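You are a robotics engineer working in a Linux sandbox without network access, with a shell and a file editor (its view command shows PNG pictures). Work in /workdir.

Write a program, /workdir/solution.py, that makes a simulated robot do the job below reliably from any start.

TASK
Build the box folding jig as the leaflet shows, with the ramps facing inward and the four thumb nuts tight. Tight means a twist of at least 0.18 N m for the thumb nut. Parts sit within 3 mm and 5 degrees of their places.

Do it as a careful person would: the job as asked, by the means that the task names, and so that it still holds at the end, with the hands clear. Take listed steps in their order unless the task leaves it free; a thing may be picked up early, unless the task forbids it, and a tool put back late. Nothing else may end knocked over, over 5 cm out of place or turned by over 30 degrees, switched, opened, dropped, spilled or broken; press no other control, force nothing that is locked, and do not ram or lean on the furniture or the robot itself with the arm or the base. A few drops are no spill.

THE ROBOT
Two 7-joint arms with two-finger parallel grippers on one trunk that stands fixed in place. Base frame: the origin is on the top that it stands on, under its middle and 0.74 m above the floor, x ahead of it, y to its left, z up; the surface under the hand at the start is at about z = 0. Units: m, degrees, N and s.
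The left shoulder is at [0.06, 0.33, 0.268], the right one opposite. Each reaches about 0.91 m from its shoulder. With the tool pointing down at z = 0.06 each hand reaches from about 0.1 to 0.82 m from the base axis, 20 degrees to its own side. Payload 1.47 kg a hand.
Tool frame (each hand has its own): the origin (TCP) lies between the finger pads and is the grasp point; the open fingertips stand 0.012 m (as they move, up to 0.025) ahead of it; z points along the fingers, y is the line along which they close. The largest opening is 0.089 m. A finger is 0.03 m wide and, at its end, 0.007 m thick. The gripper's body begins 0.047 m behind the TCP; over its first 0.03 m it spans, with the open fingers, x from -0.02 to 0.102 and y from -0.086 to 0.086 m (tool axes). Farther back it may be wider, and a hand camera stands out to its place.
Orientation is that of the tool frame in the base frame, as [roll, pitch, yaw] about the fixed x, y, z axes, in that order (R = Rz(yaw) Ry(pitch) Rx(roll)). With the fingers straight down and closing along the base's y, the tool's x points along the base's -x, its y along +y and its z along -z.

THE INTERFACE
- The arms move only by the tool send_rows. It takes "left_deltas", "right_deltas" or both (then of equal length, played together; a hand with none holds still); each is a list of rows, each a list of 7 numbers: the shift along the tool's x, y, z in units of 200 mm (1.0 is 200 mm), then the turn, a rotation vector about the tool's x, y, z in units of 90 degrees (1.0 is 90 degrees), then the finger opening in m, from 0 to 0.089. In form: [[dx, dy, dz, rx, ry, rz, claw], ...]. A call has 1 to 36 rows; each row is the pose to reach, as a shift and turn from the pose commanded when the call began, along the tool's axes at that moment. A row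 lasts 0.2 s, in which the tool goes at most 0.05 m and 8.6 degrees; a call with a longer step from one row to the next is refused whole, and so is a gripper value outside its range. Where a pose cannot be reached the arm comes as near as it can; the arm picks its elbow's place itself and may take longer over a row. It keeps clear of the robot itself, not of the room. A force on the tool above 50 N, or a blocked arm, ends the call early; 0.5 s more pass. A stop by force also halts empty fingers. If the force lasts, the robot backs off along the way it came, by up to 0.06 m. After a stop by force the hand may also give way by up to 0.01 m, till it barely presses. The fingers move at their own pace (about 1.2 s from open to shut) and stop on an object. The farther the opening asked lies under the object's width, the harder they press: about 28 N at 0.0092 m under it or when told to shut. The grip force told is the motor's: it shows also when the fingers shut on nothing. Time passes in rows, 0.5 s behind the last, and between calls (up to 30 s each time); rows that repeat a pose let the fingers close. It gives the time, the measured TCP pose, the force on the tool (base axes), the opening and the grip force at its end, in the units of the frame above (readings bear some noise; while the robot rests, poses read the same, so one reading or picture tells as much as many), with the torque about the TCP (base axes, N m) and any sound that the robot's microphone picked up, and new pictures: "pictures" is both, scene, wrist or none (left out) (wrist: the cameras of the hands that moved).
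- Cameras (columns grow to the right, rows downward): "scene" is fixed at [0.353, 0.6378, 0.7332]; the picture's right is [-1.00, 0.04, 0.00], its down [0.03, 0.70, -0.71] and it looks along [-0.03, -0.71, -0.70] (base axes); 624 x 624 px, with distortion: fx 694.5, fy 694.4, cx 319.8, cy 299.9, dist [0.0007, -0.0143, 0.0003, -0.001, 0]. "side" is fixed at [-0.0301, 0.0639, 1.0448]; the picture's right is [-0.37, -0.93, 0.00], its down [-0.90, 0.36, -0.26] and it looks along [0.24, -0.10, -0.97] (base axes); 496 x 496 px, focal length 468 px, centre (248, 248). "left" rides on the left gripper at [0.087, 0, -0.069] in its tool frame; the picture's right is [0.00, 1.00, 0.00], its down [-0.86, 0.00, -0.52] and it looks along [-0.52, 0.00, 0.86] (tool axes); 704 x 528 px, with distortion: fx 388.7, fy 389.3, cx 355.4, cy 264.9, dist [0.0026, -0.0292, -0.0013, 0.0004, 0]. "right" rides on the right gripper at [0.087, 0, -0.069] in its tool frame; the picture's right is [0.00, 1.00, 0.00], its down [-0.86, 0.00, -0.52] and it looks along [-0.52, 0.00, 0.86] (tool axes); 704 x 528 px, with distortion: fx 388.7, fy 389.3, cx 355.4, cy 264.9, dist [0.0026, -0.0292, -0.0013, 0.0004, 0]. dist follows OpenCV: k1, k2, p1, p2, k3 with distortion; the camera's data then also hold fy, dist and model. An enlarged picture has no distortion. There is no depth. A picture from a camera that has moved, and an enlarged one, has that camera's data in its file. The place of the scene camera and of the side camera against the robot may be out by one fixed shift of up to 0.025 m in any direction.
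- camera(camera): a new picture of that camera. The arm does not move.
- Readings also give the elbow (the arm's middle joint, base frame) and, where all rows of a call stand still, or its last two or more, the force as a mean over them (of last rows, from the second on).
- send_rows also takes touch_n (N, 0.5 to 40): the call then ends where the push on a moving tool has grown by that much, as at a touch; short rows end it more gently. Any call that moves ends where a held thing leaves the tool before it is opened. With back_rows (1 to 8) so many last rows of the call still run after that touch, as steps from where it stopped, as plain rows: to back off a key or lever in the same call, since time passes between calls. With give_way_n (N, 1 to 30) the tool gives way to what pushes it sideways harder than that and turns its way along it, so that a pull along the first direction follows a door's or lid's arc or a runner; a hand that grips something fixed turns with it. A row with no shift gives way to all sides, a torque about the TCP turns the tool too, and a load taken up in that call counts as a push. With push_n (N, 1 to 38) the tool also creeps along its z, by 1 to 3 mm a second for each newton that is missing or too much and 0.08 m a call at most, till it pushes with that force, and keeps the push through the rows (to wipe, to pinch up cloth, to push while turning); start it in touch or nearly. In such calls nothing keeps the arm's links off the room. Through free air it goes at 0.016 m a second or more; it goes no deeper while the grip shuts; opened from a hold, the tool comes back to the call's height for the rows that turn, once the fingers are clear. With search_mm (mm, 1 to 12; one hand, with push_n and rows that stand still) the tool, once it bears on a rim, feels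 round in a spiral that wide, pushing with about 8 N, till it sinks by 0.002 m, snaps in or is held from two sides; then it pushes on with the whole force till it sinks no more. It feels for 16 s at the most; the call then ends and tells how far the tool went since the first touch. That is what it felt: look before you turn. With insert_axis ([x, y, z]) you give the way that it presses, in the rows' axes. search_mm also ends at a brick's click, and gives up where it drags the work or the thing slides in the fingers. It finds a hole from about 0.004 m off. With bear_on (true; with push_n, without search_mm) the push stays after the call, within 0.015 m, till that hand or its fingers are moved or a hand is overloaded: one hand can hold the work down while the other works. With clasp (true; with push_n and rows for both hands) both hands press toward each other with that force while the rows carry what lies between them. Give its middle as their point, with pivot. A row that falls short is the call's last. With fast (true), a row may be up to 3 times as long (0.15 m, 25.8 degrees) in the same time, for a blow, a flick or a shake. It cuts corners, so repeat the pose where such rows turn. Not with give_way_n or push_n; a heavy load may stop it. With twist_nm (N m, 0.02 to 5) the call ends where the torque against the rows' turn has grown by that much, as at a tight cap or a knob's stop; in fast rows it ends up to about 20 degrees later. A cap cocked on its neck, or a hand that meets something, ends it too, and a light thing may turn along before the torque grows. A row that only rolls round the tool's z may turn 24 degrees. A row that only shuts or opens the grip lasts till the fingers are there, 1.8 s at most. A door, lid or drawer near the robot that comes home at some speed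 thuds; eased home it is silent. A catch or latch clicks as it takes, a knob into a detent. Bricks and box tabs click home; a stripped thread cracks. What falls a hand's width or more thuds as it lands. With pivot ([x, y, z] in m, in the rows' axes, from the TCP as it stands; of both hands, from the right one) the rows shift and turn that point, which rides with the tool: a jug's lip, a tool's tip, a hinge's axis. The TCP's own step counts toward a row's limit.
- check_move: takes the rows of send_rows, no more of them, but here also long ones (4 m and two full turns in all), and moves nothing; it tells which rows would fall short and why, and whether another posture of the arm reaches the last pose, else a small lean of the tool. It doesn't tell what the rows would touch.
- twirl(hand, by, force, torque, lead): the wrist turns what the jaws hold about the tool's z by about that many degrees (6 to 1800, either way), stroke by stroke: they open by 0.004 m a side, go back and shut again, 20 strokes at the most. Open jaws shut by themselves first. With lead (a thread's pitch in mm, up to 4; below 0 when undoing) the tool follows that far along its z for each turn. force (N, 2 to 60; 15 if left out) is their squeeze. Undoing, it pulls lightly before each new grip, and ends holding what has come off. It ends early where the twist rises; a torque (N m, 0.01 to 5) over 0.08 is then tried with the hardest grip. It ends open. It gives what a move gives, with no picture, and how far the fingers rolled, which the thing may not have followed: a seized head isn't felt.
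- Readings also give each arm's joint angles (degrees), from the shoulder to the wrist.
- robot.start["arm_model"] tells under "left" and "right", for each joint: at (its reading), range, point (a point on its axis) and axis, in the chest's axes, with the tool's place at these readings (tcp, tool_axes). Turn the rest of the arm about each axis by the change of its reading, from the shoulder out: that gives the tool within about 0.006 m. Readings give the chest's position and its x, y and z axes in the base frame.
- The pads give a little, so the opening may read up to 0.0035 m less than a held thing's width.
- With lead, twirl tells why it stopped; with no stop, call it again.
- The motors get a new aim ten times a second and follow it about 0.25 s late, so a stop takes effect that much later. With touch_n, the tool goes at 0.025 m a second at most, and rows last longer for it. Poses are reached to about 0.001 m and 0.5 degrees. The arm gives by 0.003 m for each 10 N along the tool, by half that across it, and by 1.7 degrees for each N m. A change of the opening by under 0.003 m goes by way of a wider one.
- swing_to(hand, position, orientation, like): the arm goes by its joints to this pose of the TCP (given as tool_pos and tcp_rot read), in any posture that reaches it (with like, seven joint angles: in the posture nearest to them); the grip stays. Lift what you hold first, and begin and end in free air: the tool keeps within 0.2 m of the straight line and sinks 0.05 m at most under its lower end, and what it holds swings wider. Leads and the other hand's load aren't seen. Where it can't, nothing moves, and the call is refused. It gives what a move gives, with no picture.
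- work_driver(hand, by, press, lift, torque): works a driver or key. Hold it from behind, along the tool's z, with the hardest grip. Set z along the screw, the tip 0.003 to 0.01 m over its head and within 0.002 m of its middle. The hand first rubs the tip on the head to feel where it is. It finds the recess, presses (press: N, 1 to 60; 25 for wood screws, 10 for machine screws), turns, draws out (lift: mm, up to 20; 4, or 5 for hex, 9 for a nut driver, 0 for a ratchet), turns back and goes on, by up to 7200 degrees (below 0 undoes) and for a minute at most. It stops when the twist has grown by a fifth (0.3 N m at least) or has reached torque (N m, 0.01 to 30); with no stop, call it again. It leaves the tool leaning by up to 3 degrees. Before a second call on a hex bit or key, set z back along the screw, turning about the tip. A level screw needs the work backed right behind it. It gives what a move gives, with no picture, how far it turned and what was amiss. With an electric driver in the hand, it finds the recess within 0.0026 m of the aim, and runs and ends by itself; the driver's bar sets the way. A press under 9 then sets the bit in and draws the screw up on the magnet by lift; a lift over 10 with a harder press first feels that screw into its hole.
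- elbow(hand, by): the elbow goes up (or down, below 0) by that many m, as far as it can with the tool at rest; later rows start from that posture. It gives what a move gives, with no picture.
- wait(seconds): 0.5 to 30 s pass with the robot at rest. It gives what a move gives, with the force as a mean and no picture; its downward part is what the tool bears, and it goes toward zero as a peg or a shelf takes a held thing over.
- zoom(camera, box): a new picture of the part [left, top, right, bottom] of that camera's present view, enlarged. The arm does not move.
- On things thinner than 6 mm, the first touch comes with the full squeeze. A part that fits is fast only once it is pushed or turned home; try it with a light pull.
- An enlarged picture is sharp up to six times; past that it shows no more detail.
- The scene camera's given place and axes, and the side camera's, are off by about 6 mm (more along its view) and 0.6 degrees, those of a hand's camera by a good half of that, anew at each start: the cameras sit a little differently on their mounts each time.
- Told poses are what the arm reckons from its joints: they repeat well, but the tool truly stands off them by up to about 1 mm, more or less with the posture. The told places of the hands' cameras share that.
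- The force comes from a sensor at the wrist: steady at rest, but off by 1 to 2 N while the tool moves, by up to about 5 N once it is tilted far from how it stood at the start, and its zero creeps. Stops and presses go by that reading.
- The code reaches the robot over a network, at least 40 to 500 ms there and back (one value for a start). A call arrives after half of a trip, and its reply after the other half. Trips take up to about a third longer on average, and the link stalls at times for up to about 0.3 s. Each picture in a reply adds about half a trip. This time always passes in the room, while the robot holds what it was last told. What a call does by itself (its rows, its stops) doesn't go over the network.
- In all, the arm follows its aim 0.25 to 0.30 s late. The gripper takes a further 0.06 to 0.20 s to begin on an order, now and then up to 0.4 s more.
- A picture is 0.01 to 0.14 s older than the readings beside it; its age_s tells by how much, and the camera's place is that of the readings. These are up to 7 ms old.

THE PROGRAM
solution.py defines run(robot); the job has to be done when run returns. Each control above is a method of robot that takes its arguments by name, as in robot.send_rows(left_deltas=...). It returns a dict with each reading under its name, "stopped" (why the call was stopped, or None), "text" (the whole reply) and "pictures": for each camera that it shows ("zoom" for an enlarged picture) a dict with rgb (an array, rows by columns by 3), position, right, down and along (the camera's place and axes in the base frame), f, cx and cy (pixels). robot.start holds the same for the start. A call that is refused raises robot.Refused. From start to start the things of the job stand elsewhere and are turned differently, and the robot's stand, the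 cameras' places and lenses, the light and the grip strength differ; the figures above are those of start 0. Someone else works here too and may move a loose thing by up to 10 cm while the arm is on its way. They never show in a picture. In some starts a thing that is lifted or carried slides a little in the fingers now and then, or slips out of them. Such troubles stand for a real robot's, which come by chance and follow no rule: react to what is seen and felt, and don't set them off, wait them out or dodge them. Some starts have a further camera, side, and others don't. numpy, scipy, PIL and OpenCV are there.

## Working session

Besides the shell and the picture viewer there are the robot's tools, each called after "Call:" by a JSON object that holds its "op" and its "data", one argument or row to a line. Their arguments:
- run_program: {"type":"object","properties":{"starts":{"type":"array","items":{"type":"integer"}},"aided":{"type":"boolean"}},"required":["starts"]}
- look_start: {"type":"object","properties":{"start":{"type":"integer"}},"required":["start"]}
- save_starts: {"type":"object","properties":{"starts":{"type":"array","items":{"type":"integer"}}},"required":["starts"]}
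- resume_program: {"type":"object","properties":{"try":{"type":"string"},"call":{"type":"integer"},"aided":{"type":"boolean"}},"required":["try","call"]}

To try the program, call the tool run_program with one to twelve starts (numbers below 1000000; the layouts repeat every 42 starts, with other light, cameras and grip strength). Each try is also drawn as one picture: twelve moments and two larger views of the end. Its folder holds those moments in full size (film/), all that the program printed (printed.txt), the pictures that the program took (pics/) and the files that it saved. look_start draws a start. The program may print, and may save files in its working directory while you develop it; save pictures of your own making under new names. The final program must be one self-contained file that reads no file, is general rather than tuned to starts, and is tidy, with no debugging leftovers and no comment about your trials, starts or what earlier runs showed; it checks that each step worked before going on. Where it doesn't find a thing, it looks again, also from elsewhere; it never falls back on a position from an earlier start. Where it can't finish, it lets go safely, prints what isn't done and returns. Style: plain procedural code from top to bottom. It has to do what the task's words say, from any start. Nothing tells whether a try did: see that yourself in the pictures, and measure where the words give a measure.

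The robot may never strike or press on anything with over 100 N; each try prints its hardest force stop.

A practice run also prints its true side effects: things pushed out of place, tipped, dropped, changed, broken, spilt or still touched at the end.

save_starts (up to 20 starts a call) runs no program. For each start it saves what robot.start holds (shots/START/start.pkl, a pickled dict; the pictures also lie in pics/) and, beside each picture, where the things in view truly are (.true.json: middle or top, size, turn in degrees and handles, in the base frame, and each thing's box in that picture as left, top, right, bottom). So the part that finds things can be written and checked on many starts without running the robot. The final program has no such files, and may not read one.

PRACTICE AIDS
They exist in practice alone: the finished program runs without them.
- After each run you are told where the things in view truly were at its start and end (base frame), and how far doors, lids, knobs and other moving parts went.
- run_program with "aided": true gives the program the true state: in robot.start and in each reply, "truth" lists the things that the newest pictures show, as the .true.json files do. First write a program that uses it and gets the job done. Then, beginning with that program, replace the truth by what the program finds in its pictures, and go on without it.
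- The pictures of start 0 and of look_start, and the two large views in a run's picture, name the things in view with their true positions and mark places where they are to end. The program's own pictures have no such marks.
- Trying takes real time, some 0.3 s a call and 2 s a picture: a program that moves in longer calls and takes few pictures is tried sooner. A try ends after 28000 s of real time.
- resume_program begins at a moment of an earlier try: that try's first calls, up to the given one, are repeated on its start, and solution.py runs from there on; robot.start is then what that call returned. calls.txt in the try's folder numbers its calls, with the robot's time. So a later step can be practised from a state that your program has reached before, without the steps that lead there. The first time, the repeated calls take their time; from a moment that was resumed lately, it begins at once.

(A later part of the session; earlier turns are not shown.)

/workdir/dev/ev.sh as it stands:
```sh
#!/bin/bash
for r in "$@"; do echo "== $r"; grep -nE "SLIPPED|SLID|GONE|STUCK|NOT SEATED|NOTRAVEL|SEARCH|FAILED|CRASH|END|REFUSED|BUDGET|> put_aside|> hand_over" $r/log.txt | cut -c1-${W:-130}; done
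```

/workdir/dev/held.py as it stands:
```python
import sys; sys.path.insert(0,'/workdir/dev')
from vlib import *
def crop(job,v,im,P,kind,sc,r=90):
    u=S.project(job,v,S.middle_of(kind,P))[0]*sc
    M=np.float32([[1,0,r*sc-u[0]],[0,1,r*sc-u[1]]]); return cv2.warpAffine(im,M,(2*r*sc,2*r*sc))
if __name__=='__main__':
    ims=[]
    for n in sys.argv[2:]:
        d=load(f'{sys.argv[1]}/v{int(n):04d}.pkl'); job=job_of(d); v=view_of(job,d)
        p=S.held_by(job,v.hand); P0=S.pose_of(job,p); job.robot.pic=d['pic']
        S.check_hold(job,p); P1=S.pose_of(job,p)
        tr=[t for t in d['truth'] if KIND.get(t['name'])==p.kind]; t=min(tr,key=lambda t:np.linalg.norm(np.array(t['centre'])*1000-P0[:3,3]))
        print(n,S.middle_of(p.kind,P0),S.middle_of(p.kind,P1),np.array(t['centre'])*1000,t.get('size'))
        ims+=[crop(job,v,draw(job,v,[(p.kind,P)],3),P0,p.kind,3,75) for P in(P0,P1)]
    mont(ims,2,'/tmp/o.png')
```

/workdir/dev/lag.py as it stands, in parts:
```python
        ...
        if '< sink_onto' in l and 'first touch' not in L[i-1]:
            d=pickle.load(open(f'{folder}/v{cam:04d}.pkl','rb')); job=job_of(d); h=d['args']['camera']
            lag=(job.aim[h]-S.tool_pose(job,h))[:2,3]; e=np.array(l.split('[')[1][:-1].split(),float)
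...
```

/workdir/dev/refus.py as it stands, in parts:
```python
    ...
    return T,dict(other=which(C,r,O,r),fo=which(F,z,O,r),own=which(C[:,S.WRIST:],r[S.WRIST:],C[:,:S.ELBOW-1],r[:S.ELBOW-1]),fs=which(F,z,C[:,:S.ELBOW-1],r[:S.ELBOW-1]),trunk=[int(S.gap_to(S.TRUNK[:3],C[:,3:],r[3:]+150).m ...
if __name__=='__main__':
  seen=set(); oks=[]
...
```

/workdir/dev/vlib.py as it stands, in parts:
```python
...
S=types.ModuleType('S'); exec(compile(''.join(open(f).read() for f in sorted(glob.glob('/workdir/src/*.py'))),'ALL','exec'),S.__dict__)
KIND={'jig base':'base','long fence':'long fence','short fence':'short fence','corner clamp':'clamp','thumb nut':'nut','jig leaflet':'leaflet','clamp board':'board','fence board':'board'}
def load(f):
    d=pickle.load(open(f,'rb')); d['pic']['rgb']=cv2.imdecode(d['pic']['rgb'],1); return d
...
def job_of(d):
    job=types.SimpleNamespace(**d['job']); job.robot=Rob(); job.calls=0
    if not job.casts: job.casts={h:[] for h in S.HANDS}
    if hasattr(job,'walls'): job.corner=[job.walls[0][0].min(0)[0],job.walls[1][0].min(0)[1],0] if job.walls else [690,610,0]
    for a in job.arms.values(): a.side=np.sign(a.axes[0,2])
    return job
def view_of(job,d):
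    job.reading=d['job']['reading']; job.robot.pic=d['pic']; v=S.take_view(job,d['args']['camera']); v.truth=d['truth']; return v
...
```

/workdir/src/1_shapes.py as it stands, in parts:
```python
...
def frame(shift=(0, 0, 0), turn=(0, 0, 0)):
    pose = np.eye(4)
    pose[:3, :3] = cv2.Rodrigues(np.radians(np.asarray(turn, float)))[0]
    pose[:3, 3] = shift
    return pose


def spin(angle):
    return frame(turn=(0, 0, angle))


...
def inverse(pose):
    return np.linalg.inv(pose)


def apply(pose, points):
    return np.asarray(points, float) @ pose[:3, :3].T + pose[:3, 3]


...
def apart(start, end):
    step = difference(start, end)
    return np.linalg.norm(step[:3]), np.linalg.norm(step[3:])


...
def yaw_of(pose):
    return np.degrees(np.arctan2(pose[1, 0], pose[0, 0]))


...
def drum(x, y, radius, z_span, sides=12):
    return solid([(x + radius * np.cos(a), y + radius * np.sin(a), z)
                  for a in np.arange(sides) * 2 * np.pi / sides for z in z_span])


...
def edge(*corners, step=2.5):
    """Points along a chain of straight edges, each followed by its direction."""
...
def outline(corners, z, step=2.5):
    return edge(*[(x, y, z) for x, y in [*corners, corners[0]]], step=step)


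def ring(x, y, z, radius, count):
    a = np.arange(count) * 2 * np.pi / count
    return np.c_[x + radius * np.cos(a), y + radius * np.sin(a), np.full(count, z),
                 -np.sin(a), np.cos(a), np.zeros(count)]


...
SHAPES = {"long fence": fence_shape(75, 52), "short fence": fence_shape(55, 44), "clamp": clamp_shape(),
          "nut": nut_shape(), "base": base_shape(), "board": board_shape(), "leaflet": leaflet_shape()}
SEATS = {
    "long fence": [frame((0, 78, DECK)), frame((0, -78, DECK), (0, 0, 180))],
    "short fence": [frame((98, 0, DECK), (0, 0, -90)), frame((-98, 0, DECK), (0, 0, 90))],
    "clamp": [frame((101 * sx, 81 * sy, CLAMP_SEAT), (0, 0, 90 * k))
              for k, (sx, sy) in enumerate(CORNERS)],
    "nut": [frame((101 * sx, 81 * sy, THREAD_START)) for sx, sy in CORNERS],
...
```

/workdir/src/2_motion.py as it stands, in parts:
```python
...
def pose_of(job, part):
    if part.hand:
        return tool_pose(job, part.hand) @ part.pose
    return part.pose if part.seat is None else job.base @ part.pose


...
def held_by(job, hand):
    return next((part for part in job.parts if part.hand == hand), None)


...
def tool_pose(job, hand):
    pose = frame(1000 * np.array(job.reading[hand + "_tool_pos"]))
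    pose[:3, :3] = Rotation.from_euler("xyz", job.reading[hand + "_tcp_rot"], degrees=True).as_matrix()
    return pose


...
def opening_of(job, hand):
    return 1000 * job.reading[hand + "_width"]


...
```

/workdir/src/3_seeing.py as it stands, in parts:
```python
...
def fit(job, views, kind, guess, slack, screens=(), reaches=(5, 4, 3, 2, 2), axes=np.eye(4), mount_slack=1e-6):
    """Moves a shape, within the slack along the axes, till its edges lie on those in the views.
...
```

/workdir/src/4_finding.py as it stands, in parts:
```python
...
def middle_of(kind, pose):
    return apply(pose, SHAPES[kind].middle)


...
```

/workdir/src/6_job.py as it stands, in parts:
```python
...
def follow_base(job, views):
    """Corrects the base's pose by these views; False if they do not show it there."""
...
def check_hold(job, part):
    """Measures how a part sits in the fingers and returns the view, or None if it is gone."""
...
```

```bash
cd /workdir && cat > dev/sh.sh <<'E'
#!/bin/bash
sed -n "$2p" runs/$1/log.txt | sed -E 's/stopped in row//; s/the force on the tool changed by as much as was asked.*/TOUCH/; s/ t=[0-9.]+//; s/ Tz [-0-9.]+//; s/ +\[[0-9./]+\]$//' | cut -c1-${W:-170}
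E
chmod +x dev/sh.sh; dev/sh.sh 016_start14 246,259; echo; dev/sh.sh 016_start14 294,303; echo; dev/sh.sh 016_start2 243,253; echo; dev/sh.sh 016_start2 290,299; echo; dev/sh.sh 016_start4 412,420; echo;  dev/sh.sh 016_start2 768,790
```

```text
  < locate cl seat q0.78 [ 0.   0.6 -0.4 -0.2 -0.1 -0.5]
> pick_up cl[ 406.6 -485.6    6. ] y61 t0 right cost 1.5 grip 0.0
#162 swing r [403.1, -471.9, 94.6] [-179.9, 0.0, 15.6] F [0.4, 0.2, 0.6] w 88.9 q [-23, -5, 1, 148, 0, 38, -38] off 1
#163 camera right
  < locate cl loose q0.85 [ 0.3  0.1 -0.1 -0.2  0.2 -0.2]
  < look_again cl[ 406.7 -485.3    6. ] y61 t0
#164 send_ r [402.9, -472.0, 94.7] [-179.9, 0.0, 15.5] F [0.1, 0.2, 0.4] w 88.9
#165 send_ r [402.9, -472.0, 94.7] [-179.9, 0.0, 15.5] F [0.2, 0.2, 0.2] w 64.8
#166 send_ r [403.2, -471.6, 24.2] [-179.9, 0.0, 15.5] F [0.2, -0.2, 0.5] w 64.8
#167 send_ r [403.2, -471.6, 24.3] [-179.9, 0.0, 15.6] F [0.2, 0.1, 0.3] w 0.0
#168 send_ r [403.2, -471.4, 25.2] [-179.9, 0.0, 15.5] F [0.4, 0.1, 0.2] w 64.0
#169 send_ r [403.1, -471.3, 94.7] [-179.9, 0.0, 15.5] F [0.1, 0.0, 0.5] w 64.0
#170 send_ r [403.2, -471.4, 94.7] [-179.9, 0.0, 15.5] F [0.3, 0.2, 0.3] w 88.9
  < pick_up FAILED

> pick_up cl[ 406.7 -485.3    6. ] y61 t0 right cost 2.9 grip 0.0
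#192 swing r [419.2, -193.5, 116.1] [-179.9, 0.2, 25.3] F [0.2, 0.0, 0.8] w 88.6 q [22, -6, -1, 144, 0, 42, -5] off 3
#193 swing r [402.6, -472.4, 94.7] [179.8, 0.0, -164.3] F [0.4, 0.0, 0.4] w 88.6 q [-18, -6, -5, 148, 0, 38, 142] off 8
#194 camera right
  < locate cl loose q-0.15 [-0.1 -1.7  2.7  0.2 -9.6 -5.8]
  < locate cl loose q0.92 [-12.8   0.5  -0.6  -0.5   0.4  53.8]
  < look_again GONE
  < pick_up FAILED
> pick_up cl[ 362.4 -531.9    6. ] y54 t0 right cost 1.9 grip 0.0
#195 swing r [360.5, -518.4, 95.0] [179.8, 0.1, -171.2] F [0.5, -0.3, 0.1] w 88.6 q [-35, -9, 3, 151, 1, 38, 138] off 0

#150 camera right
  < locate cl loose q0.79 [ 0.  -1.1 -0.6 -0.   0.3  0. ]
  < look_again cl[ 452.8 -567.5   14. ] y141 t0
#151 send_ r [439.7, -569.4, 102.4] [179.9, -0.1, -84.1] F [0.3, -0.1, 0.4] w 88.8
#152 send_ r [439.7, -569.4, 102.4] [179.9, -0.1, -84.1] F [0.3, -0.1, 0.4] w 64.8
#153 send_ r [439.1, -569.1, 33.0] [179.9, -0.1, -84.1] F [0.2, -0.1, 0.7] w 64.8
#154 send_ r [439.3, -569.1, 32.9] [180.0, -0.2, -84.1] F [0.3, -0.1, 0.7] w 0.0
#155 send_ r [439.1, -569.3, 32.7] [180.0, -0.1, -84.1] F [0.3, 0.1, 0.5] w 64.8
#156 send_ r [439.4, -569.1, 102.9] [180.0, -0.2, -84.1] F [0.1, 0.0, 0.4] w 64.8
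#157 send_ r [439.5, -569.1, 102.8] [180.0, -0.1, -84.1] F [0.3, -0.1, 0.3] w 88.8
  < pick_up FAILED

  < locate cl seat q0.73 [ 0.6 -0.2 -0.5 -0.1  0.2  0.2]
> pick_up cl[ 452.8 -567.5   14. ] y141 t0 right cost 3.7 grip 0.0
#179 swing r [439.4, -569.1, 102.6] [-180.0, -0.1, 96.1] F [0.5, 0.3, 0.4] w 88.5 q [-30, 7, -2, 131, 0, 42, -129] off 1
#180 camera right
  < locate cl loose q-0.19 [ 0.1  0.3 -0.1 -0.1  0.1  0.5]
  < locate cl loose q0.75 [-27.9 -20.2  -0.7   0.3  -0.6 140.8]
  < look_again GONE
  < pick_up FAILED
> pick_up cl[ 355.6 -543.7   14. ] y141 t0 right cost 1.9 grip 0.0
#181 swing r [342.4, -545.0, 102.8] [-180.0, -0.1, 96.1] F [0.3, 0.2, 0.5] w 88.5 q [-32, -10, -5, 150, -1, 39, -132] off 2

  < locate cl seat q0.75 [-0.5  0.5  1.4 -0.4  0.4 -0.3]
  < locate cl seat q0.74 [ 0.5 -0.9  1.6 -0.2 -0.8 -0.3]
> pick_up nu[ 269.7 -502.9   15.6] y0 t1 right cost 1.4 grip 0.0
#261 swing r [270.0, -503.8, 105.9] [-179.3, 0.1, 14.9] F [-0.2, -0.1, -0.2] w 88.5 q [-37, -28, -3, 165, -2, 44, -54] off 1
#262 camera right
  < locate nu loose q0.37 [-0.1 -0.   0.6 -0.9  1.2  0. ]
  < look_again GONE
  < pick_up FAILED
> pick_up nu[ 257.  -578.4    7.6] y0 t2 right cost 0.5 grip 0.0

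  < locate nu seat q0.69 [-0.3 -0.2 -0.1 -0.5  0.2 -0. ]
  < locate nu seat q0.74 [ 0.4  0.1  0.9 -0.9 -1.7  0. ]
  < locate nu seat q0.76 [ 0.1  0.4  0.1  1.1 -0.4 -0. ]
  < locate nu seat q0.68 [ 0.1  0.3  0.7  0.7  1.6 -0. ]
> inspect ['long fence', 'short fence', 'clamp', 'nut']
#474 swing r [349.7, -276.5, 239.3] [179.8, -23.2, 134.9] F [0.1, 0.7, 0.1] w 88.8 q [7, -22, -8, 136, 13, 82, -139] off 1
#475 camera right
#476 swing r [391.6, -227.0, 229.9] [180.0, -6.1, 44.0] F [0.3, 0.2, 0.3] w 88.8 q [16, -28, -1, 145, 3, 58, -30] off 0
#477 camera right
  < fit base s0.78 [-0.2 -0.2 -0.1  0. ]
  < locate sh seat q0.69 [ 0.2 -0.3 -0.2  0.3 -0.3 -0.2]
  < locate sh seat q0.70 [ 0.6 -2.4 -0.2 -3.6  0.2 -0.2]
  < check_seat NOT SEATED
  < locate cl seat q0.55 [-0.6  1.   0.2  0.9 -0.5 -1.5]
  < locate cl seat q0.55 [ 0.1 -0.6  0.3  0.2 -0.5  0.4]
  < locate cl seat q0.58 [ 0.9 -0.2 -0.7 -0.  -0.2  0.8]
  < locate lo seat q0.67 [-0.2  0.3  0.2  0.9 -0.3 -0.2]
  < locate lo seat q0.73 [ 0.3 -0.1 -0.3 -0.3  0.1  0.3]
  < locate nu seat q0.70 [-0.9 -0.2 -0.5 -1.2  0.3 -0. ]
  < locate nu seat q0.74 [ 0.4 -0.2  0.5 -1.3 -1.   0. ]
  < locate nu seat q0.73 [ 0.5  0.8 -0.8  1.1 -1.2 -0. ]
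  < locate cl seat q0.63 [ 0.3 -0.2 -0.7 -0.7 -0.6  0.2]
  < locate nu seat q0.75 [-0.4  0.6 -0.3  0.6  0.9 -0. ]
```

```bash
cd /workdir && cat dev/cm.py; python3 dev/cm.py nut 016_start4:262 016_start2:274; dev/sh.sh 016_start2 672,745 | grep -v camera
```

```text
import sys; sys.path.insert(0,'/workdir/dev')
from vlib import *
ims=[]; kind=sys.argv[1]
for a in sys.argv[2:]:
    fo,n=a.split(':'); d=load(f'runs/{fo}/v{int(n):04d}.pkl'); job=job_of(d); v=view_of(job,d)
    im=draw(job,v,[(p.kind,S.pose_of(job,p)) for p in job.parts if p.kind==kind]+([('base',job.base)] if kind=='base' else []))
    m=S.colour_map(job,v,kind); ims+=[im,np.dstack([(127+127*m).astype(np.uint8)]*3)]
    print(np.median(job.casts[v.hand],0))
    for p in job.parts:
        if p.kind==kind:
            k=S.grown(S.paint(job,v,S.placed(S.SHAPES[kind].solids,S.pose_of(job,p))),-3)>0
            if k.any(): print(np.percentile(v.tones[k]-np.median(job.casts[v.hand],0),[10,30,50,70,90],axis=0).T)
mont(ims,2,'/tmp/o.png')
[0.03 0.08 5.24]
[[ 0.12  0.2   0.23  0.25  0.27]
 [ 0.62  0.77  0.89  0.97  1.06]
 [-1.67 -0.64 -0.53 -0.4  -0.23]]
[[-0.08 -0.08 -0.07 -0.06  0.23]
 [-0.11 -0.08 -0.02  0.06  1.1 ]
 [-1.55  0.11  0.14  0.16  0.17]]
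[[ 0.09  0.17  0.24  0.26  0.27]
 [ 0.55  0.97  1.05  1.11  1.18]
 [-1.4  -1.26 -1.2  -1.17 -1.13]]
[0.08 0.09 5.3 ]
[[-0.05 -0.05 -0.04  0.09  0.22]
 [-0.08 -0.06  0.11  0.52  1.3 ]
 [-1.4  -0.72  0.11  0.21  0.22]]
  < locate nu loose q0.86 [ 1.7  0.1 -0.2  1.2 -0.2 -0. ]
  < look_again nu[321.3   0.4  14.9] y29 t1
#412 send_ r [320.5, 0.1, 104.4] [-179.5, 1.1, -45.4] F [0.0, 0.4, 0.1] w 88.8
#413 send_ r [321.4, -0.0, 104.7] [-179.7, 1.4, -45.4] F [0.1, 0.4, -0.1] w 45.6
#414 send_ r [320.9, -0.2, 34.9] [-179.7, 1.4, -45.4] F [0.1, 0.5, 0.0] w 45.6
#415 send_ r [321.0, -0.2, 35.0] [-179.7, 1.4, -45.4] F [-0.1, 0.5, 0.3] w 30.0
#416 send_ r [321.2, -0.1, 104.9] [-179.7, 1.4, -45.4] F [0.1, 0.5, -0.3] w 30.0
  < hold q0.82 [-0.4 -0.4  0.4] 0.5
> fit_in_place nu[320.9   0.9  84.5] y-45 t1 in r
#418 swing r [269.8, -367.5, 163.8] [-179.3, 0.5, -45.7] F [0.1, 0.4, 0.1] w 0.0 q [-11, -54, 0, 169, 1, 65, 34] off 1 !['stopped (right hand): the held thing left the to
  < travel NOTRAVEL right [-13. -55.   1. 169.   1.  66.  33.]
#419 send_ r [270.0, -367.5, 163.8] [-179.3, 0.4, -45.7] F [0.1, 0.5, 0.0] w 0.0
#420 send_ r [269.9, -367.5, 163.7] [-179.3, 0.4, -45.7] F [0.1, 0.3, 0.2] w 88.8
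  < hold SLIPPED
> search SEARCH ('nut',)
#421 swing r [269.9, -366.4, 279.3] [-179.9, -22.9, -89.9] F [0.3, 0.1, 0.3] w 88.8 q [4, -55, 8, 152, -16, 86, 100] off 0
#423 swing r [350.7, -364.9, 266.8] [-179.8, -5.9, 1.0] F [-0.3, 0.4, -0.1] w 88.8 q [-7, -42, 0, 148, 1, 69, -9] off 0
  < locate nu loose q0.30 [ -4.  -12.6  12.5  40.4 113.1  97.5]
#425 swing r [353.6, -272.4, 338.5] [-179.9, -23.1, -0.1] F [0.1, 0.2, 0.1] w 88.8 q [12, -56, 2, 148, -4, 64, 15] off 0
#427 swing r [345.8, -379.3, 320.7] [179.9, -6.0, -90.1] F [0.3, 0.3, 0.3] w 88.8 q [-10, -38, 4, 135, -4, 82, 83] off 1
  < locate nu loose q0.59 [-0.6  1.   1.8 16.4  4.8  0. ]
> pick_up nu[ 356.7 -114.     8.5] y1 t17 right cost 9.2 grip 1.5
#429 swing r [369.2, -120.5, 100.2] [171.2, -0.4, -103.6] F [0.3, 0.5, 0.1] w 88.8 q [25, -2, 6, 141, 8, 48, 129] off 3
  < locate nu loose q0.79 [ 1.3  3.4  3.8 18.3 -5.9  1.2]
  < look_again nu[ 357.1 -113.7   10.2] y2 t27
#431 send_ r [361.8, -122.7, 104.8] [177.1, 11.7, -89.0] F [0.1, 0.6, -0.1] w 88.8
#432 send_ r [361.8, -122.7, 104.8] [177.1, 11.7, -89.0] F [0.0, 0.6, -0.1] w 44.7
#433 send_ r [358.2, -122.7, 34.6] [177.1, 11.7, -89.0] F [0.0, 0.5, -0.1] w 44.7
#434 send_ r [358.2, -122.8, 34.7] [177.1, 11.7, -89.0] F [-0.4, 0.5, 0.3] w 29.1
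#435 send_ r [362.1, -122.8, 105.0] [177.1, 11.7, -89.0] F [-0.1, 0.6, -0.8] w 29.1
  < hold q0.73 [-5.6 -0.9  0.8] 23.9 SLID
> fit_in_place nu[ 361.4 -108.2   80.4] y-92 t51 in r
#437 swing r [361.8, -122.6, 165.4] [177.1, 11.7, -89.0] F [0.3, 0.5, -0.5] w 29.1 q [24, -17, 4, 146, 17, 49, 106] off 0
#438 swing r [313.7, -237.1, 146.6] [170.8, -11.8, -101.0] F [0.3, 0.7, -0.4] w 29.1 q [15, -22, 9, 150, -2, 65, 125] off 0
#439 swing r [266.5, -363.4, 167.4] [179.8, -38.8, -120.7] F [0.9, 0.7, -0.2] w 29.1 q [4, -26, 14, 154, -20, 81, 144] off 1
  < hold q0.71 [-0.7 -0.9  0.1] 0.3
  < fit base s0.72 [ 0.2 -0.  -0.1 -0.1]
#441 send_ r [265.3, -363.2, 115.8] [179.7, -38.7, -120.5] F [0.7, 0.3, -0.2] w 29.1
  < hold q0.74 [0.4 0.1 0.2] 0.2
  < fit base s0.77 [-0.  -0.3 -0.   0. ]
#443 send_ r [266.9, -363.1, 103.3] [179.7, -38.7, -120.5] F [0.6, 0.4, 0.4] w 29.1  ![" 7 (right hand): TOUCH
  < sink_onto STUCK [ 0.1 -0.   5. ]
  < hold q0.76 [ 0.2  0.1 -0. ] 0.3
#445 send_ r [267.0, -362.7, 168.4] [-179.9, -39.1, -121.2] F [0.8, 0.3, -0.5] w 29.1
  < hold q0.72 [-0.4  0.1  0. ] 0.4
  < fit base s0.72 [ 0.1  0.5 -0.1  0. ]
#447 send_ r [266.2, -363.2, 116.2] [179.8, -38.6, -121.1] F [0.8, 0.4, 0.0] w 29.1
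  < hold q0.74 [ 0.1 -0.1  0. ] 0.5
  < fit base s0.75 [ 0.2 -0.5 -0.  -0. ]
#449 send_ r [267.1, -362.7, 103.2] [179.7, -38.6, -121.1] F [0.7, 0.7, 0.8] w 29.1  ![" 7 (right hand): TOUCH
#450 send_ r [267.5, -361.8, 93.1] [178.6, -38.4, -120.7] F [1.0, 0.7, 0.6] w 28.8  !['the right tool went since the first touch: [0.0005, 0.0009, -0.01]', ' 2 (right han
  < sink_onto ok [ 0.5  1.2 -5.2]
  < hold q0.83 [ 4.  -0.4 -3.8] 4.9 SLID
#452 send_ r [267.5, -361.8, 93.0] [178.6, -38.4, -120.7] F [0.7, 0.3, 0.2] w 36.3
#453 send_ r [267.6, -361.9, 163.2] [178.6, -38.3, -120.7] F [0.8, 0.2, 0.0] w 36.3
#454 send_ r [267.7, -361.8, 163.2] [178.6, -38.4, -120.7] F [0.7, 0.3, 0.0] w 88.8
  < fit base s0.76 [-0.  -0.  -0.  -0.2]
  < locate nu seat q0.71 [ 0.4  0.   2.3 -0.  -0.1 -0. ]
> tighten nu[ 263.1 -371.7   71. ] y-121 t0 seat1
#456 swing r [262.8, -372.1, 155.7] [179.8, 0.0, -135.9] F [0.4, 0.5, 0.3] w 88.8 q [-15, -56, 4, 170, 4, 65, 121] off 1
```

View /tmp/o.png

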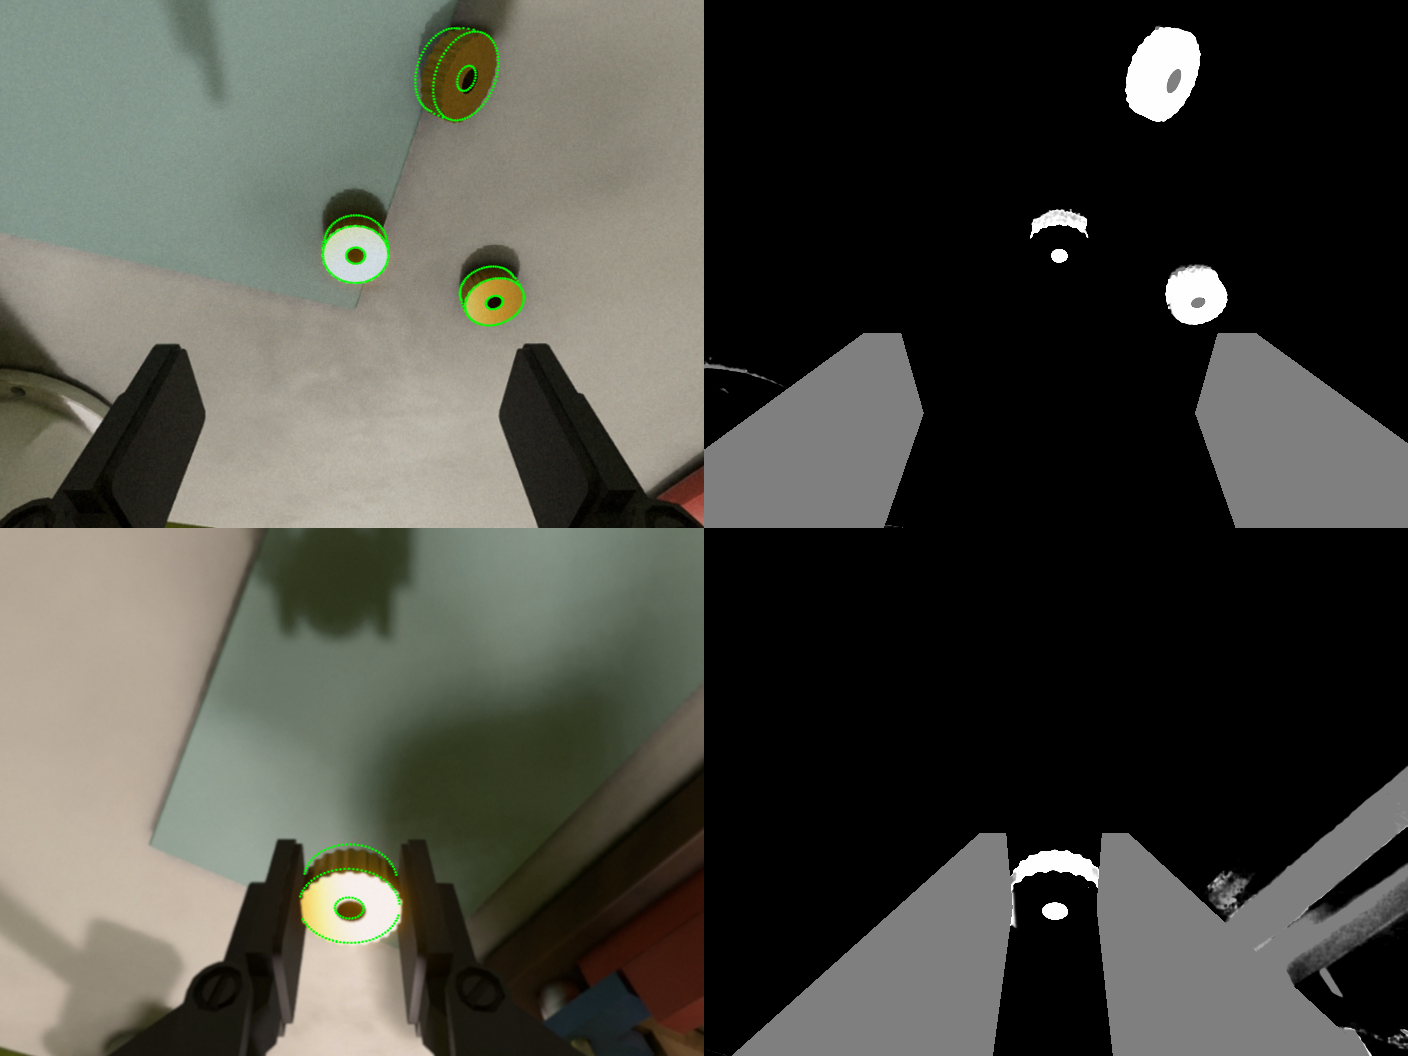

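```bash
cd /workdir && python3 dev/held.py runs/016_start2 436 451; cp /tmp/o.png /tmp/o1.png; python3 - <<'E'
import sys; sys.path.insert(0,'/workdir/dev')
from vlib import *
ims=[]
for n in (430,469):
    d=load(f'runs/016_start2/v{n:04d}.pkl'); ims.append(cv2.resize(d['pic']['rgb'][150:375,240:465],None,fx=2,fy=2,interpolation=cv2.INTER_CUBIC))
    print([t for t in d['truth'] if 'nut' in t['name']])
a=cv2.imread('/tmp/o1.png'); cv2.imwrite('/tmp/o.png',np.vstack([a,np.hstack(ims)[...,::-1]]))
E
```

```text
436 [ 360.62 -113.85   80.18] [ 361.39 -108.01   80.36] [ 360. -112.   81.] [0.03, 0.03, 0.014]
451 [ 263.49 -370.37   65.69] [ 263.48 -371.27   71.17] [ 261. -371.   71.] [0.03, 0.03, 0.014]
[{'name': 'thumb nut', 'centre': [0.427, -0.172, 0.063], 'size': [0.03, 0.03, 0.014], 'yaw': -81.0, 'tilt': 0, 'foot_top_z': [0.056, 0.07]}, {'name': 'thumb nut', 'centre': [0.423, -0.374, 0.063], 'size': [0.03, 0.03, 0.014], 'yaw': 162.0, 'tilt': 0, 'foot_top_z': [0.056, 0.07]}, {'name': 'thumb nut', 'centre': [0.356, -0.112, 0.011], 'size': [0.03, 0.03, 0.014], 'yaw': -169.0, 'tilt': 37, 'foot_top_z': [-0.005, 0.028]}, {'name': 'thumb nut', 'centre': [0.265, -0.169, 0.063], 'size': [0.03, 0.03, 0.014], 'yaw': 65.0, 'tilt': 0, 'foot_top_z': [0.056, 0.07]}]
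[{'name': 'thumb nut', 'centre': [0.427, -0.172, 0.063], 'size': [0.03, 0.03, 0.014], 'yaw': -81.0, 'tilt': 0, 'foot_top_z': [0.056, 0.07]}, {'name': 'thumb nut', 'centre': [0.423, -0.374, 0.063], 'size': [0.03, 0.03, 0.014], 'yaw': 162.0, 'tilt': 0, 'foot_top_z': [0.056, 0.07]}, {'name': 'thumb nut', 'centre': [0.261, -0.371, 0.063], 'size': [0.03, 0.03, 0.014], 'yaw': 143.0, 'tilt': 0, 'foot_top_z': [0.056, 0.07]}, {'name': 'thumb nut', 'centre': [0.265, -0.169, 0.063], 'size': [0.03, 0.03, 0.014], 'yaw': 65.0, 'tilt': 0, 'foot_top_z': [0.056, 0.07]}]
```

View /tmp/o.png

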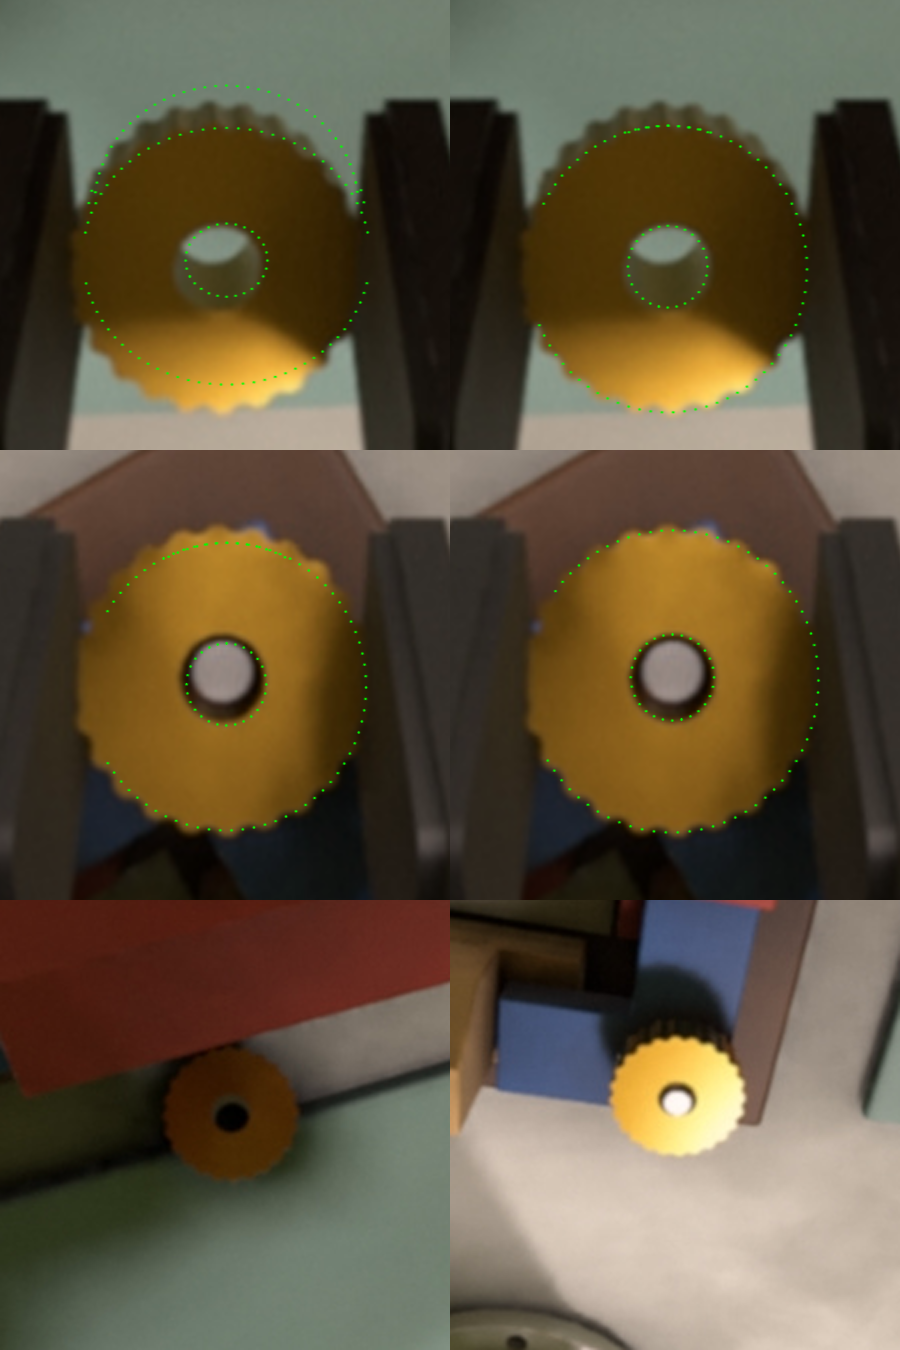

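```bash
cd /workdir && cat > dev/bbench.py <<'E'
import sys,re; sys.path.insert(0,'/workdir/dev')
from vlib import *
def true_base(d,B):
    b=[t for t in d['truth'] if t['name']=='jig base'][0]; yaw=b['yaw']+180*round((S.yaw_of(B)-b['yaw'])/180)
    T=S.frame([*(np.array(b['centre'][:2])*1000),0],(0,0,yaw)); A=[[1/.3,0,0],[0,1/.3,0],[0,0,1/.3]]; r=[0,0,0]
    for t in d['truth']:
        k=KIND.get(t['name'])
        if k in S.SEATS:
            c=S.apply(S.inverse(T),np.array(t['centre'])*1000)
            for s in S.SEATS[k]:
                m=S.middle_of(k,s)
                if np.linalg.norm((c-m)[:2])<3 and -9<c[2]-m[2]<1:
                    w=1/(.35 if k=='nut' else .7); A+=[[w,0,-w*np.radians(m[1])],[0,w,w*np.radians(m[0])]]; r+=list(w*(c-m)[:2])
    x=np.linalg.lstsq(np.array(A),np.array(r),rcond=None)[0]; return T@S.frame((x[0],x[1],0),(0,0,x[2]))
def bench(folders,hold=False,show=False):
  R=[]
  for folder in folders:
    L=open(folder+'/log.txt').read().split('\n'); B=None; cam=None; last=None
    for i,l in enumerate(L):
        if 'pick_up' in l or 'hand_over' in l: last=None
        if ' camera ' not in l: continue
        cam=int(l.split()[0][1:]); fb='fit base' in L[i+1] or ('< hold' in L[i+1] and 'fit base' in L[i+2])
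        if not fb and not (hold and '< hold' in L[i+1]): continue
        d=load(f'{folder}/v{cam:04d}.pkl'); job=job_of(d)
        if not job.parts: continue
        if B is not None: job.base=B
        v=view_of(job,d); p=v.load
        if p and hold:
            if last is not None: p.pose=last
            S.check_hold(job,p); last=p.pose
        if not fb: continue
        S.follow_base(job,[v]); B=job.base
        if p and any('sink_onto' in x for x in L[i+3:i+6]) and not any(' camera ' in x for x in L[i+1:i+5]):
            P=S.pose_of(job,p); s=min(S.SEATS[p.kind],key=lambda s:S.apart(B@s,P)[0]); T=S.tool_pose(job,p.hand)
            Y=S.spin(S.yaw_of(T))[:2,:2]; e=((B@s)-(true_base(d,B)@s))[:2,3]@Y
            m=S.middle_of(p.kind,P); t=min([np.array(t['centre'])*1000 for t in d['truth'] if KIND.get(t['name'])==p.kind],key=lambda t:np.linalg.norm(t-m)); f=(m-t)[:2]@Y
            R.append((list(S.PARTS).index(p.kind),*e,*f,*(f-e)))
            if show: print(folder[-2:],cam,p.kind[:2],p.hand[0],e.round(1),f.round(1),(f-e).round(1),'STUCK' if any('STUCK' in x or 'first touch' in x for x in L[i+3:i+6]) else '')
  R=np.array(R)
  for k in range(4):
    r=R[R[:,0]==k,1:]; print(list(S.PARTS)[k],len(r),'mean',r.mean(0),'rms',np.sqrt((r**2).reshape(-1,3,2).sum(2).mean(0)))
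if __name__=='__main__': bench(sys.argv[1:],show=True)
E
time python3 dev/bbench.py runs/016_*
```

```text
14 47 lo l [-1.1 -0.3] [-1.3 -0.4] [-0.3 -0.1] 
14 82 lo r [ 1.  -0.6] [ 0.2 -0.2] [-0.8  0.4] 
14 111 sh r [0.9 0.8] [0.2 0.9] [-0.8  0.1] 
14 129 sh r [0.4 1.2] [0.4 1. ] [-0.  -0.1] 
14 155 cl l [-0.4  0.9] [-1.7  1.1] [-1.3  0.2] 
14 185 cl r [ 0.6 -1.1] [-0.1 -0.6] [-0.7  0.5] 
14 206 cl r [-0.8 -0.3] [-1.7 -0.3] [-0.9 -0.1] 
14 240 cl r [-0.7 -0.3] [-2.  -0.3] [-1.3  0.1] 
14 267 nu r [-1.6  1.2] [-1.2  0.3] [ 0.4 -0.9] 
14 307 nu l [-0.1 -1.4] [-1.5 -0.3] [-1.4  1.1] STUCK
14 313 nu l [-0.3 -1.6] [-2.1 -1.3] [-1.8  0.3] STUCK
14 362 nu l [-0.6 -1.1] [-2.8 -0.8] [-2.2  0.4] STUCK
14 368 nu l [-0.5 -1.2] [-1.9 -1.1] [-1.4  0.2] STUCK
14 375 nu l [-0.7 -0.5] [-3.2 -0.8] [-2.5 -0.3] STUCK
14 397 nu l [-0.6  1. ] [-1.4  0.6] [-0.8 -0.4] 
14 462 nu l [-1.4 -0.5] [-1.8 -1.2] [-0.4 -0.7] STUCK
14 468 nu l [-1.3 -0.5] [-2.1 -0.4] [-0.8  0.1] STUCK
14 475 nu l [ 1.1 -0.7] [-2.6 -1. ] [-3.8 -0.3] STUCK
14 504 nu l [0.5 1.6] [-0.4  0.6] [-0.9 -1. ] 
t2 48 lo r [-0.8 -0.3] [-1.4  0.4] [-0.6  0.7] 
t2 68 lo l [0.6 0.7] [-0.1  1. ] [-0.7  0.3] 
t2 93 sh r [1.2 0.1] [0.6 0.7] [-0.6  0.7] 
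t2 112 sh r [ 0.2 -0. ] [1.1 0.3] [0.9 0.3] 
t2 135 cl r [1.7 0.8] [-0.7  0.7] [-2.4 -0.1] STUCK
t2 141 cl r [1.6 0.7] [-0.2  1.7] [-1.9  1. ] STUCK
t2 172 cl r [0.4 2. ] [-1.   2.5] [-1.3  0.5] 
t2 192 cl r [ 0.6 -0.7] [-1.1 -0.6] [-1.8  0.2] STUCK
t2 198 cl r [ 0.8 -0.8] [-1.5  0.1] [-2.3  0.9] STUCK
t2 228 cl r [-1.2  0.8] [-1.5  1.2] [-0.3  0.4] 
t2 255 nu r [ 2.4 -1.6] [-0.4 -0.4] [-2.8  1.1] STUCK
t2 261 nu r [ 2.6 -1.7] [0.2 0.3] [-2.4  2.1] STUCK
t2 268 nu r [ 2.7 -1.2] [-0.3  0.6] [-3.   1.8] STUCK
t2 294 nu r [-0.1 -0.3] [-0.8  0.2] [-0.7  0.6] STUCK
t2 300 nu r [ 0.  -0.3] [0.3 0.5] [0.3 0.8] STUCK
t2 335 nu r [1.2 1.2] [0.  1.2] [-1.2 -0.1] STUCK
t2 341 nu r [1.1 1.6] [-0.3  1.3] [-1.3 -0.3] STUCK
t2 375 nu r [-0.2 -0.7] [-1.3 -0.1] [-1.1  0.6] STUCK
t2 381 nu r [ 0.  -0.9] [-0.6  0.3] [-0.7  1.2] STUCK
t2 442 nu r [-0.1  2.6] [-2.5  2.1] [-2.4 -0.5] STUCK
t2 448 nu r [-0.3  2.5] [-2.2  1.7] [-1.9 -0.8] STUCK
22 48 lo l [-0.4 -0.4] [-0.6 -1.2] [-0.3 -0.8] 
22 67 lo l [-0.6  0.3] [-0.1  0.3] [ 0.5 -0. ] 
22 111 sh l [-0.9 -0.8] [-1.7 -0.7] [-0.8  0.1] 
22 129 sh l [-0.1 -0.7] [-0.9 -0.9] [-0.8 -0.2] 
22 152 cl l [0. 0.] [-0.5 -0.5] [-0.6 -0.5] 
22 171 cl l [-0.5  1.5] [-1.6 -0.2] [-1.1 -1.8] STUCK
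22 177 cl l [-0.3  1.6] [-1.9  0.2] [-1.6 -1.4] STUCK
22 199 cl r [ 1.  -1.4] [-0.3 -1.6] [-1.3 -0.3] 
22 234 cl r [0.2 1. ] [-1.2  1.4] [-1.4  0.4] 
22 258 nu l [-1.   0.5] [-2.2  0.6] [-1.2  0.1] STUCK
22 264 nu l [-1.1  0.7] [-1.3 -0.2] [-0.2 -0.9] STUCK
22 307 nu l [-1.4  1.4] [-2.8 -0.2] [-1.4 -1.6] STUCK
22 313 nu l [-1.4  1.7] [-2.4  0.3] [-0.9 -1.4] STUCK
22 347 nu l [-0.   0.3] [-1.2 -0.2] [-1.2 -0.5] STUCK
22 353 nu l [-0.2  0.2] [-1.2 -0. ] [-1.  -0.2] STUCK
22 386 nu l [ 0.3 -0.5] [-2.  -0.9] [-2.3 -0.3] STUCK
22 392 nu l [ 0.  -0.1] [-1.9 -1.1] [-1.9 -0.9] STUCK
22 403 nu l [-0.4 -0.8] [-0.6 -1.4] [-0.2 -0.7] 
t4 50 lo r [ 1.2 -0.4] [ 1.  -0.6] [-0.1 -0.1] 
t4 70 lo l [-0.3  0.5] [-1.6 -0.3] [-1.3 -0.8] 
t4 94 sh r [0.2 0.9] [0.3 1.2] [0.2 0.3] 
t4 115 sh l [0.5 1.1] [-1.1  0.1] [-1.6 -0.9] 
t4 154 cl r [-1.5  0.1] [-2.1 -1.1] [-0.6 -1.3] 
t4 173 cl r [ 0.9 -0.9] [-0.6 -1. ] [-1.6 -0.1] 
t4 193 cl r [0.9 0.3] [-0.2 -0.2] [-1.1 -0.5] STUCK
t4 199 cl r [0.9 0.4] [-0.4  0.6] [-1.3  0.1] STUCK
t4 206 cl r [1.  0.2] [0.2 1.1] [-0.8  0.9] STUCK
t4 237 cl r [-0.1  1. ] [-1.4  1.5] [-1.3  0.5] STUCK
t4 243 cl r [-0.6  1.3] [-1.2  1.4] [-0.7  0.1] 
t4 274 nu r [-1.2  1.1] [-0.9  0.7] [ 0.3 -0.5] 
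t4 313 nu r [0.4 0.6] [-0.5  0.9] [-0.9  0.3] STUCK
t4 319 nu r [0.6 0.8] [-1.3  0.6] [-1.9 -0.1] STUCK
t4 353 nu r [-0.8  1.3] [-0.9  1.8] [-0.   0.5] 
t4 402 nu r [0.8 0.4] [-0.5  0.4] [-1.3 -0. ] STUCK
t4 408 nu r [1.1 0.3] [ 0.1 -0.4] [-1.1 -0.7] STUCK
long fence 8 mean [-0.05 -0.07 -0.5  -0.14 -0.45 -0.06] rms [0.93 1.17 0.83]
short fence 8 mean [ 0.3   0.31 -0.14  0.34 -0.43  0.02] rms [1.04 1.21 0.93]
clamp 22 mean [ 0.2   0.33 -1.05  0.32 -1.25 -0.01] rms [1.31 1.65 1.53]
nut 37 mean [-0.01  0.14 -1.31  0.09 -1.3  -0.06] rms [1.57 1.83 1.8 ]
real	0m23.650s
user	0m24.002s
sys	0m1.173s
```

```bash
cd /workdir && cat > dev/hbias.py <<'E'
import sys; sys.path.insert(0,'/workdir/dev')
from vlib import *
def data(kind,folders):
    D=[]
    for folder in folders:
        for f in sorted(glob.glob(folder+'/v*.pkl'))[::2]:
            d=load(f); job=job_of(d); p=S.held_by(job,d['args']['camera'])
            if not p or p.kind!=kind or S.opening_of(job,p.hand)<10: continue
            v=view_of(job,d); P=S.pose_of(job,p); v.tones=None
            t=min([np.array(t['centre'])*1000 for t in d['truth'] if KIND.get(t['name'])==kind],key=lambda t:np.linalg.norm(t-P[:3,3]))
            if np.linalg.norm(t-S.middle_of(kind,P))<3.8: D.append((job,v,P,t,S.tool_pose(job,p.hand)))
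    return D
def ev(kind,D):
    E=[]
    for job,v,P,t,T in D:
        for _ in range(2): P,s=S.fit(job,[v],kind,P,(3,.7,3,1,5,1.5),[],(4,3,2,2),T)
        E.append([*(S.middle_of(kind,P)-t)@T[:3,:3],s*100])
    E=np.array(E); return 'mean %s sd %s'%(E.mean(0),E.std(0)[:3])
if __name__=='__main__':
    F=glob.glob('runs/016_*'); D=data('clamp',F); print(len(D))
    for i,z0,z1,r in((0,0,12,4.85),(.25,0,12,4.85),(.5,0,12,4.85),(0,.3,11.7,4.85),(.25,.25,11.75,4.85),(0,0,12,4.6),(0,0,12,5.1)):
        plan=[(12-i,12-i),(-42+i,12-i),(-42+i,-12+i),(-12+i,-12+i),(-12+i,-42+i),(12-i,-42+i)]
        S.SHAPES['clamp'].edges=np.vstack([S.outline(plan,z0),S.outline(plan,z1),S.ring(0,0,12,r,20)]+[S.edge((x,y,0),(x,y,12)) for x,y in plan]); print(i,z0,z1,r,ev('clamp',D))
    D=data('nut',F); print(len(D))
    for R,z0,z1,r in((14.55,3,14,4.15),(14.3,3,14,4.15),(14.8,3,14,4.15),(14.55,3.5,14,4.15),(14.55,2.5,14,4.15),(14.55,3,14,4),(14.55,3,14,4.3)):
        S.SHAPES['nut'].edges=np.vstack([S.ring(0,0,z0,R,79),S.ring(0,0,z1,R,79),S.ring(0,0,14,r,28)]); S.SHAPES['nut'].solids[0]=S.drum(0,0,R+.1,(z0,z1),36); S.SHAPES['nut'].posts=[(0,0,R+.35,3,14)]; print(R,z0,z1,r,ev('nut',D))
E
python3 dev/hbias.py; python3 dev/held.py runs/016_start2 135 192
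```

```text
45
0 0 12 4.85 mean [-1.   -0.44  0.43 63.8 ] sd [0.82 0.84 0.47]
0.25 0 12 4.85 mean [ 0.1  -0.46 -0.64 66.82] sd [0.73 0.82 0.49]
0.5 0 12 4.85 mean [ 1.02 -0.43 -1.52 64.91] sd [0.78 0.84 0.58]
0 0.3 11.7 4.85 mean [-0.6  -0.47 -0.08 63.49] sd [0.74 0.82 0.44]
0.25 0.25 11.75 4.85 mean [-1.25 -0.43  0.57 52.92] sd [1.19 0.88 0.8 ]
0 0 12 4.6 mean [-1.01 -0.44  0.45 63.59] sd [0.82 0.83 0.44]
0 0 12 5.1 mean [-1.05 -0.44  0.48 62.28] sd [0.82 0.85 0.5 ]
69
14.55 3 14 4.15 mean [-1.13 -0.09  0.5  75.15] sd [0.93 0.83 0.76]
14.3 3 14 4.15 mean [-0.05 -0.09 -0.58 74.43] sd [0.92 0.83 0.86]
14.8 3 14 4.15 mean [-2.18 -0.09  1.55 74.98] sd [0.96 0.84 0.72]
14.55 3.5 14 4.15 mean [-0.45 -0.08 -0.08 77.  ] sd [0.88 0.84 0.65]
14.55 2.5 14 4.15 mean [-1.64 -0.09  0.94 72.41] sd [0.95 0.81 0.81]
14.55 3 14 4 mean [-1.07 -0.08  0.44 73.87] sd [0.96 0.82 0.76]
14.55 3 14 4.3 mean [-1.19 -0.09  0.56 75.24] sd [0.92 0.82 0.75]
135 [ 415.03 -183.99   92.18] [ 415.15 -184.14   92.14] [ 415. -185.   93.] [0.054, 0.054, 0.012]
192 [ 281.64 -185.23   93.07] [ 281.64 -184.98   93.32] [ 282. -184.   94.] [0.054, 0.054, 0.012]
```

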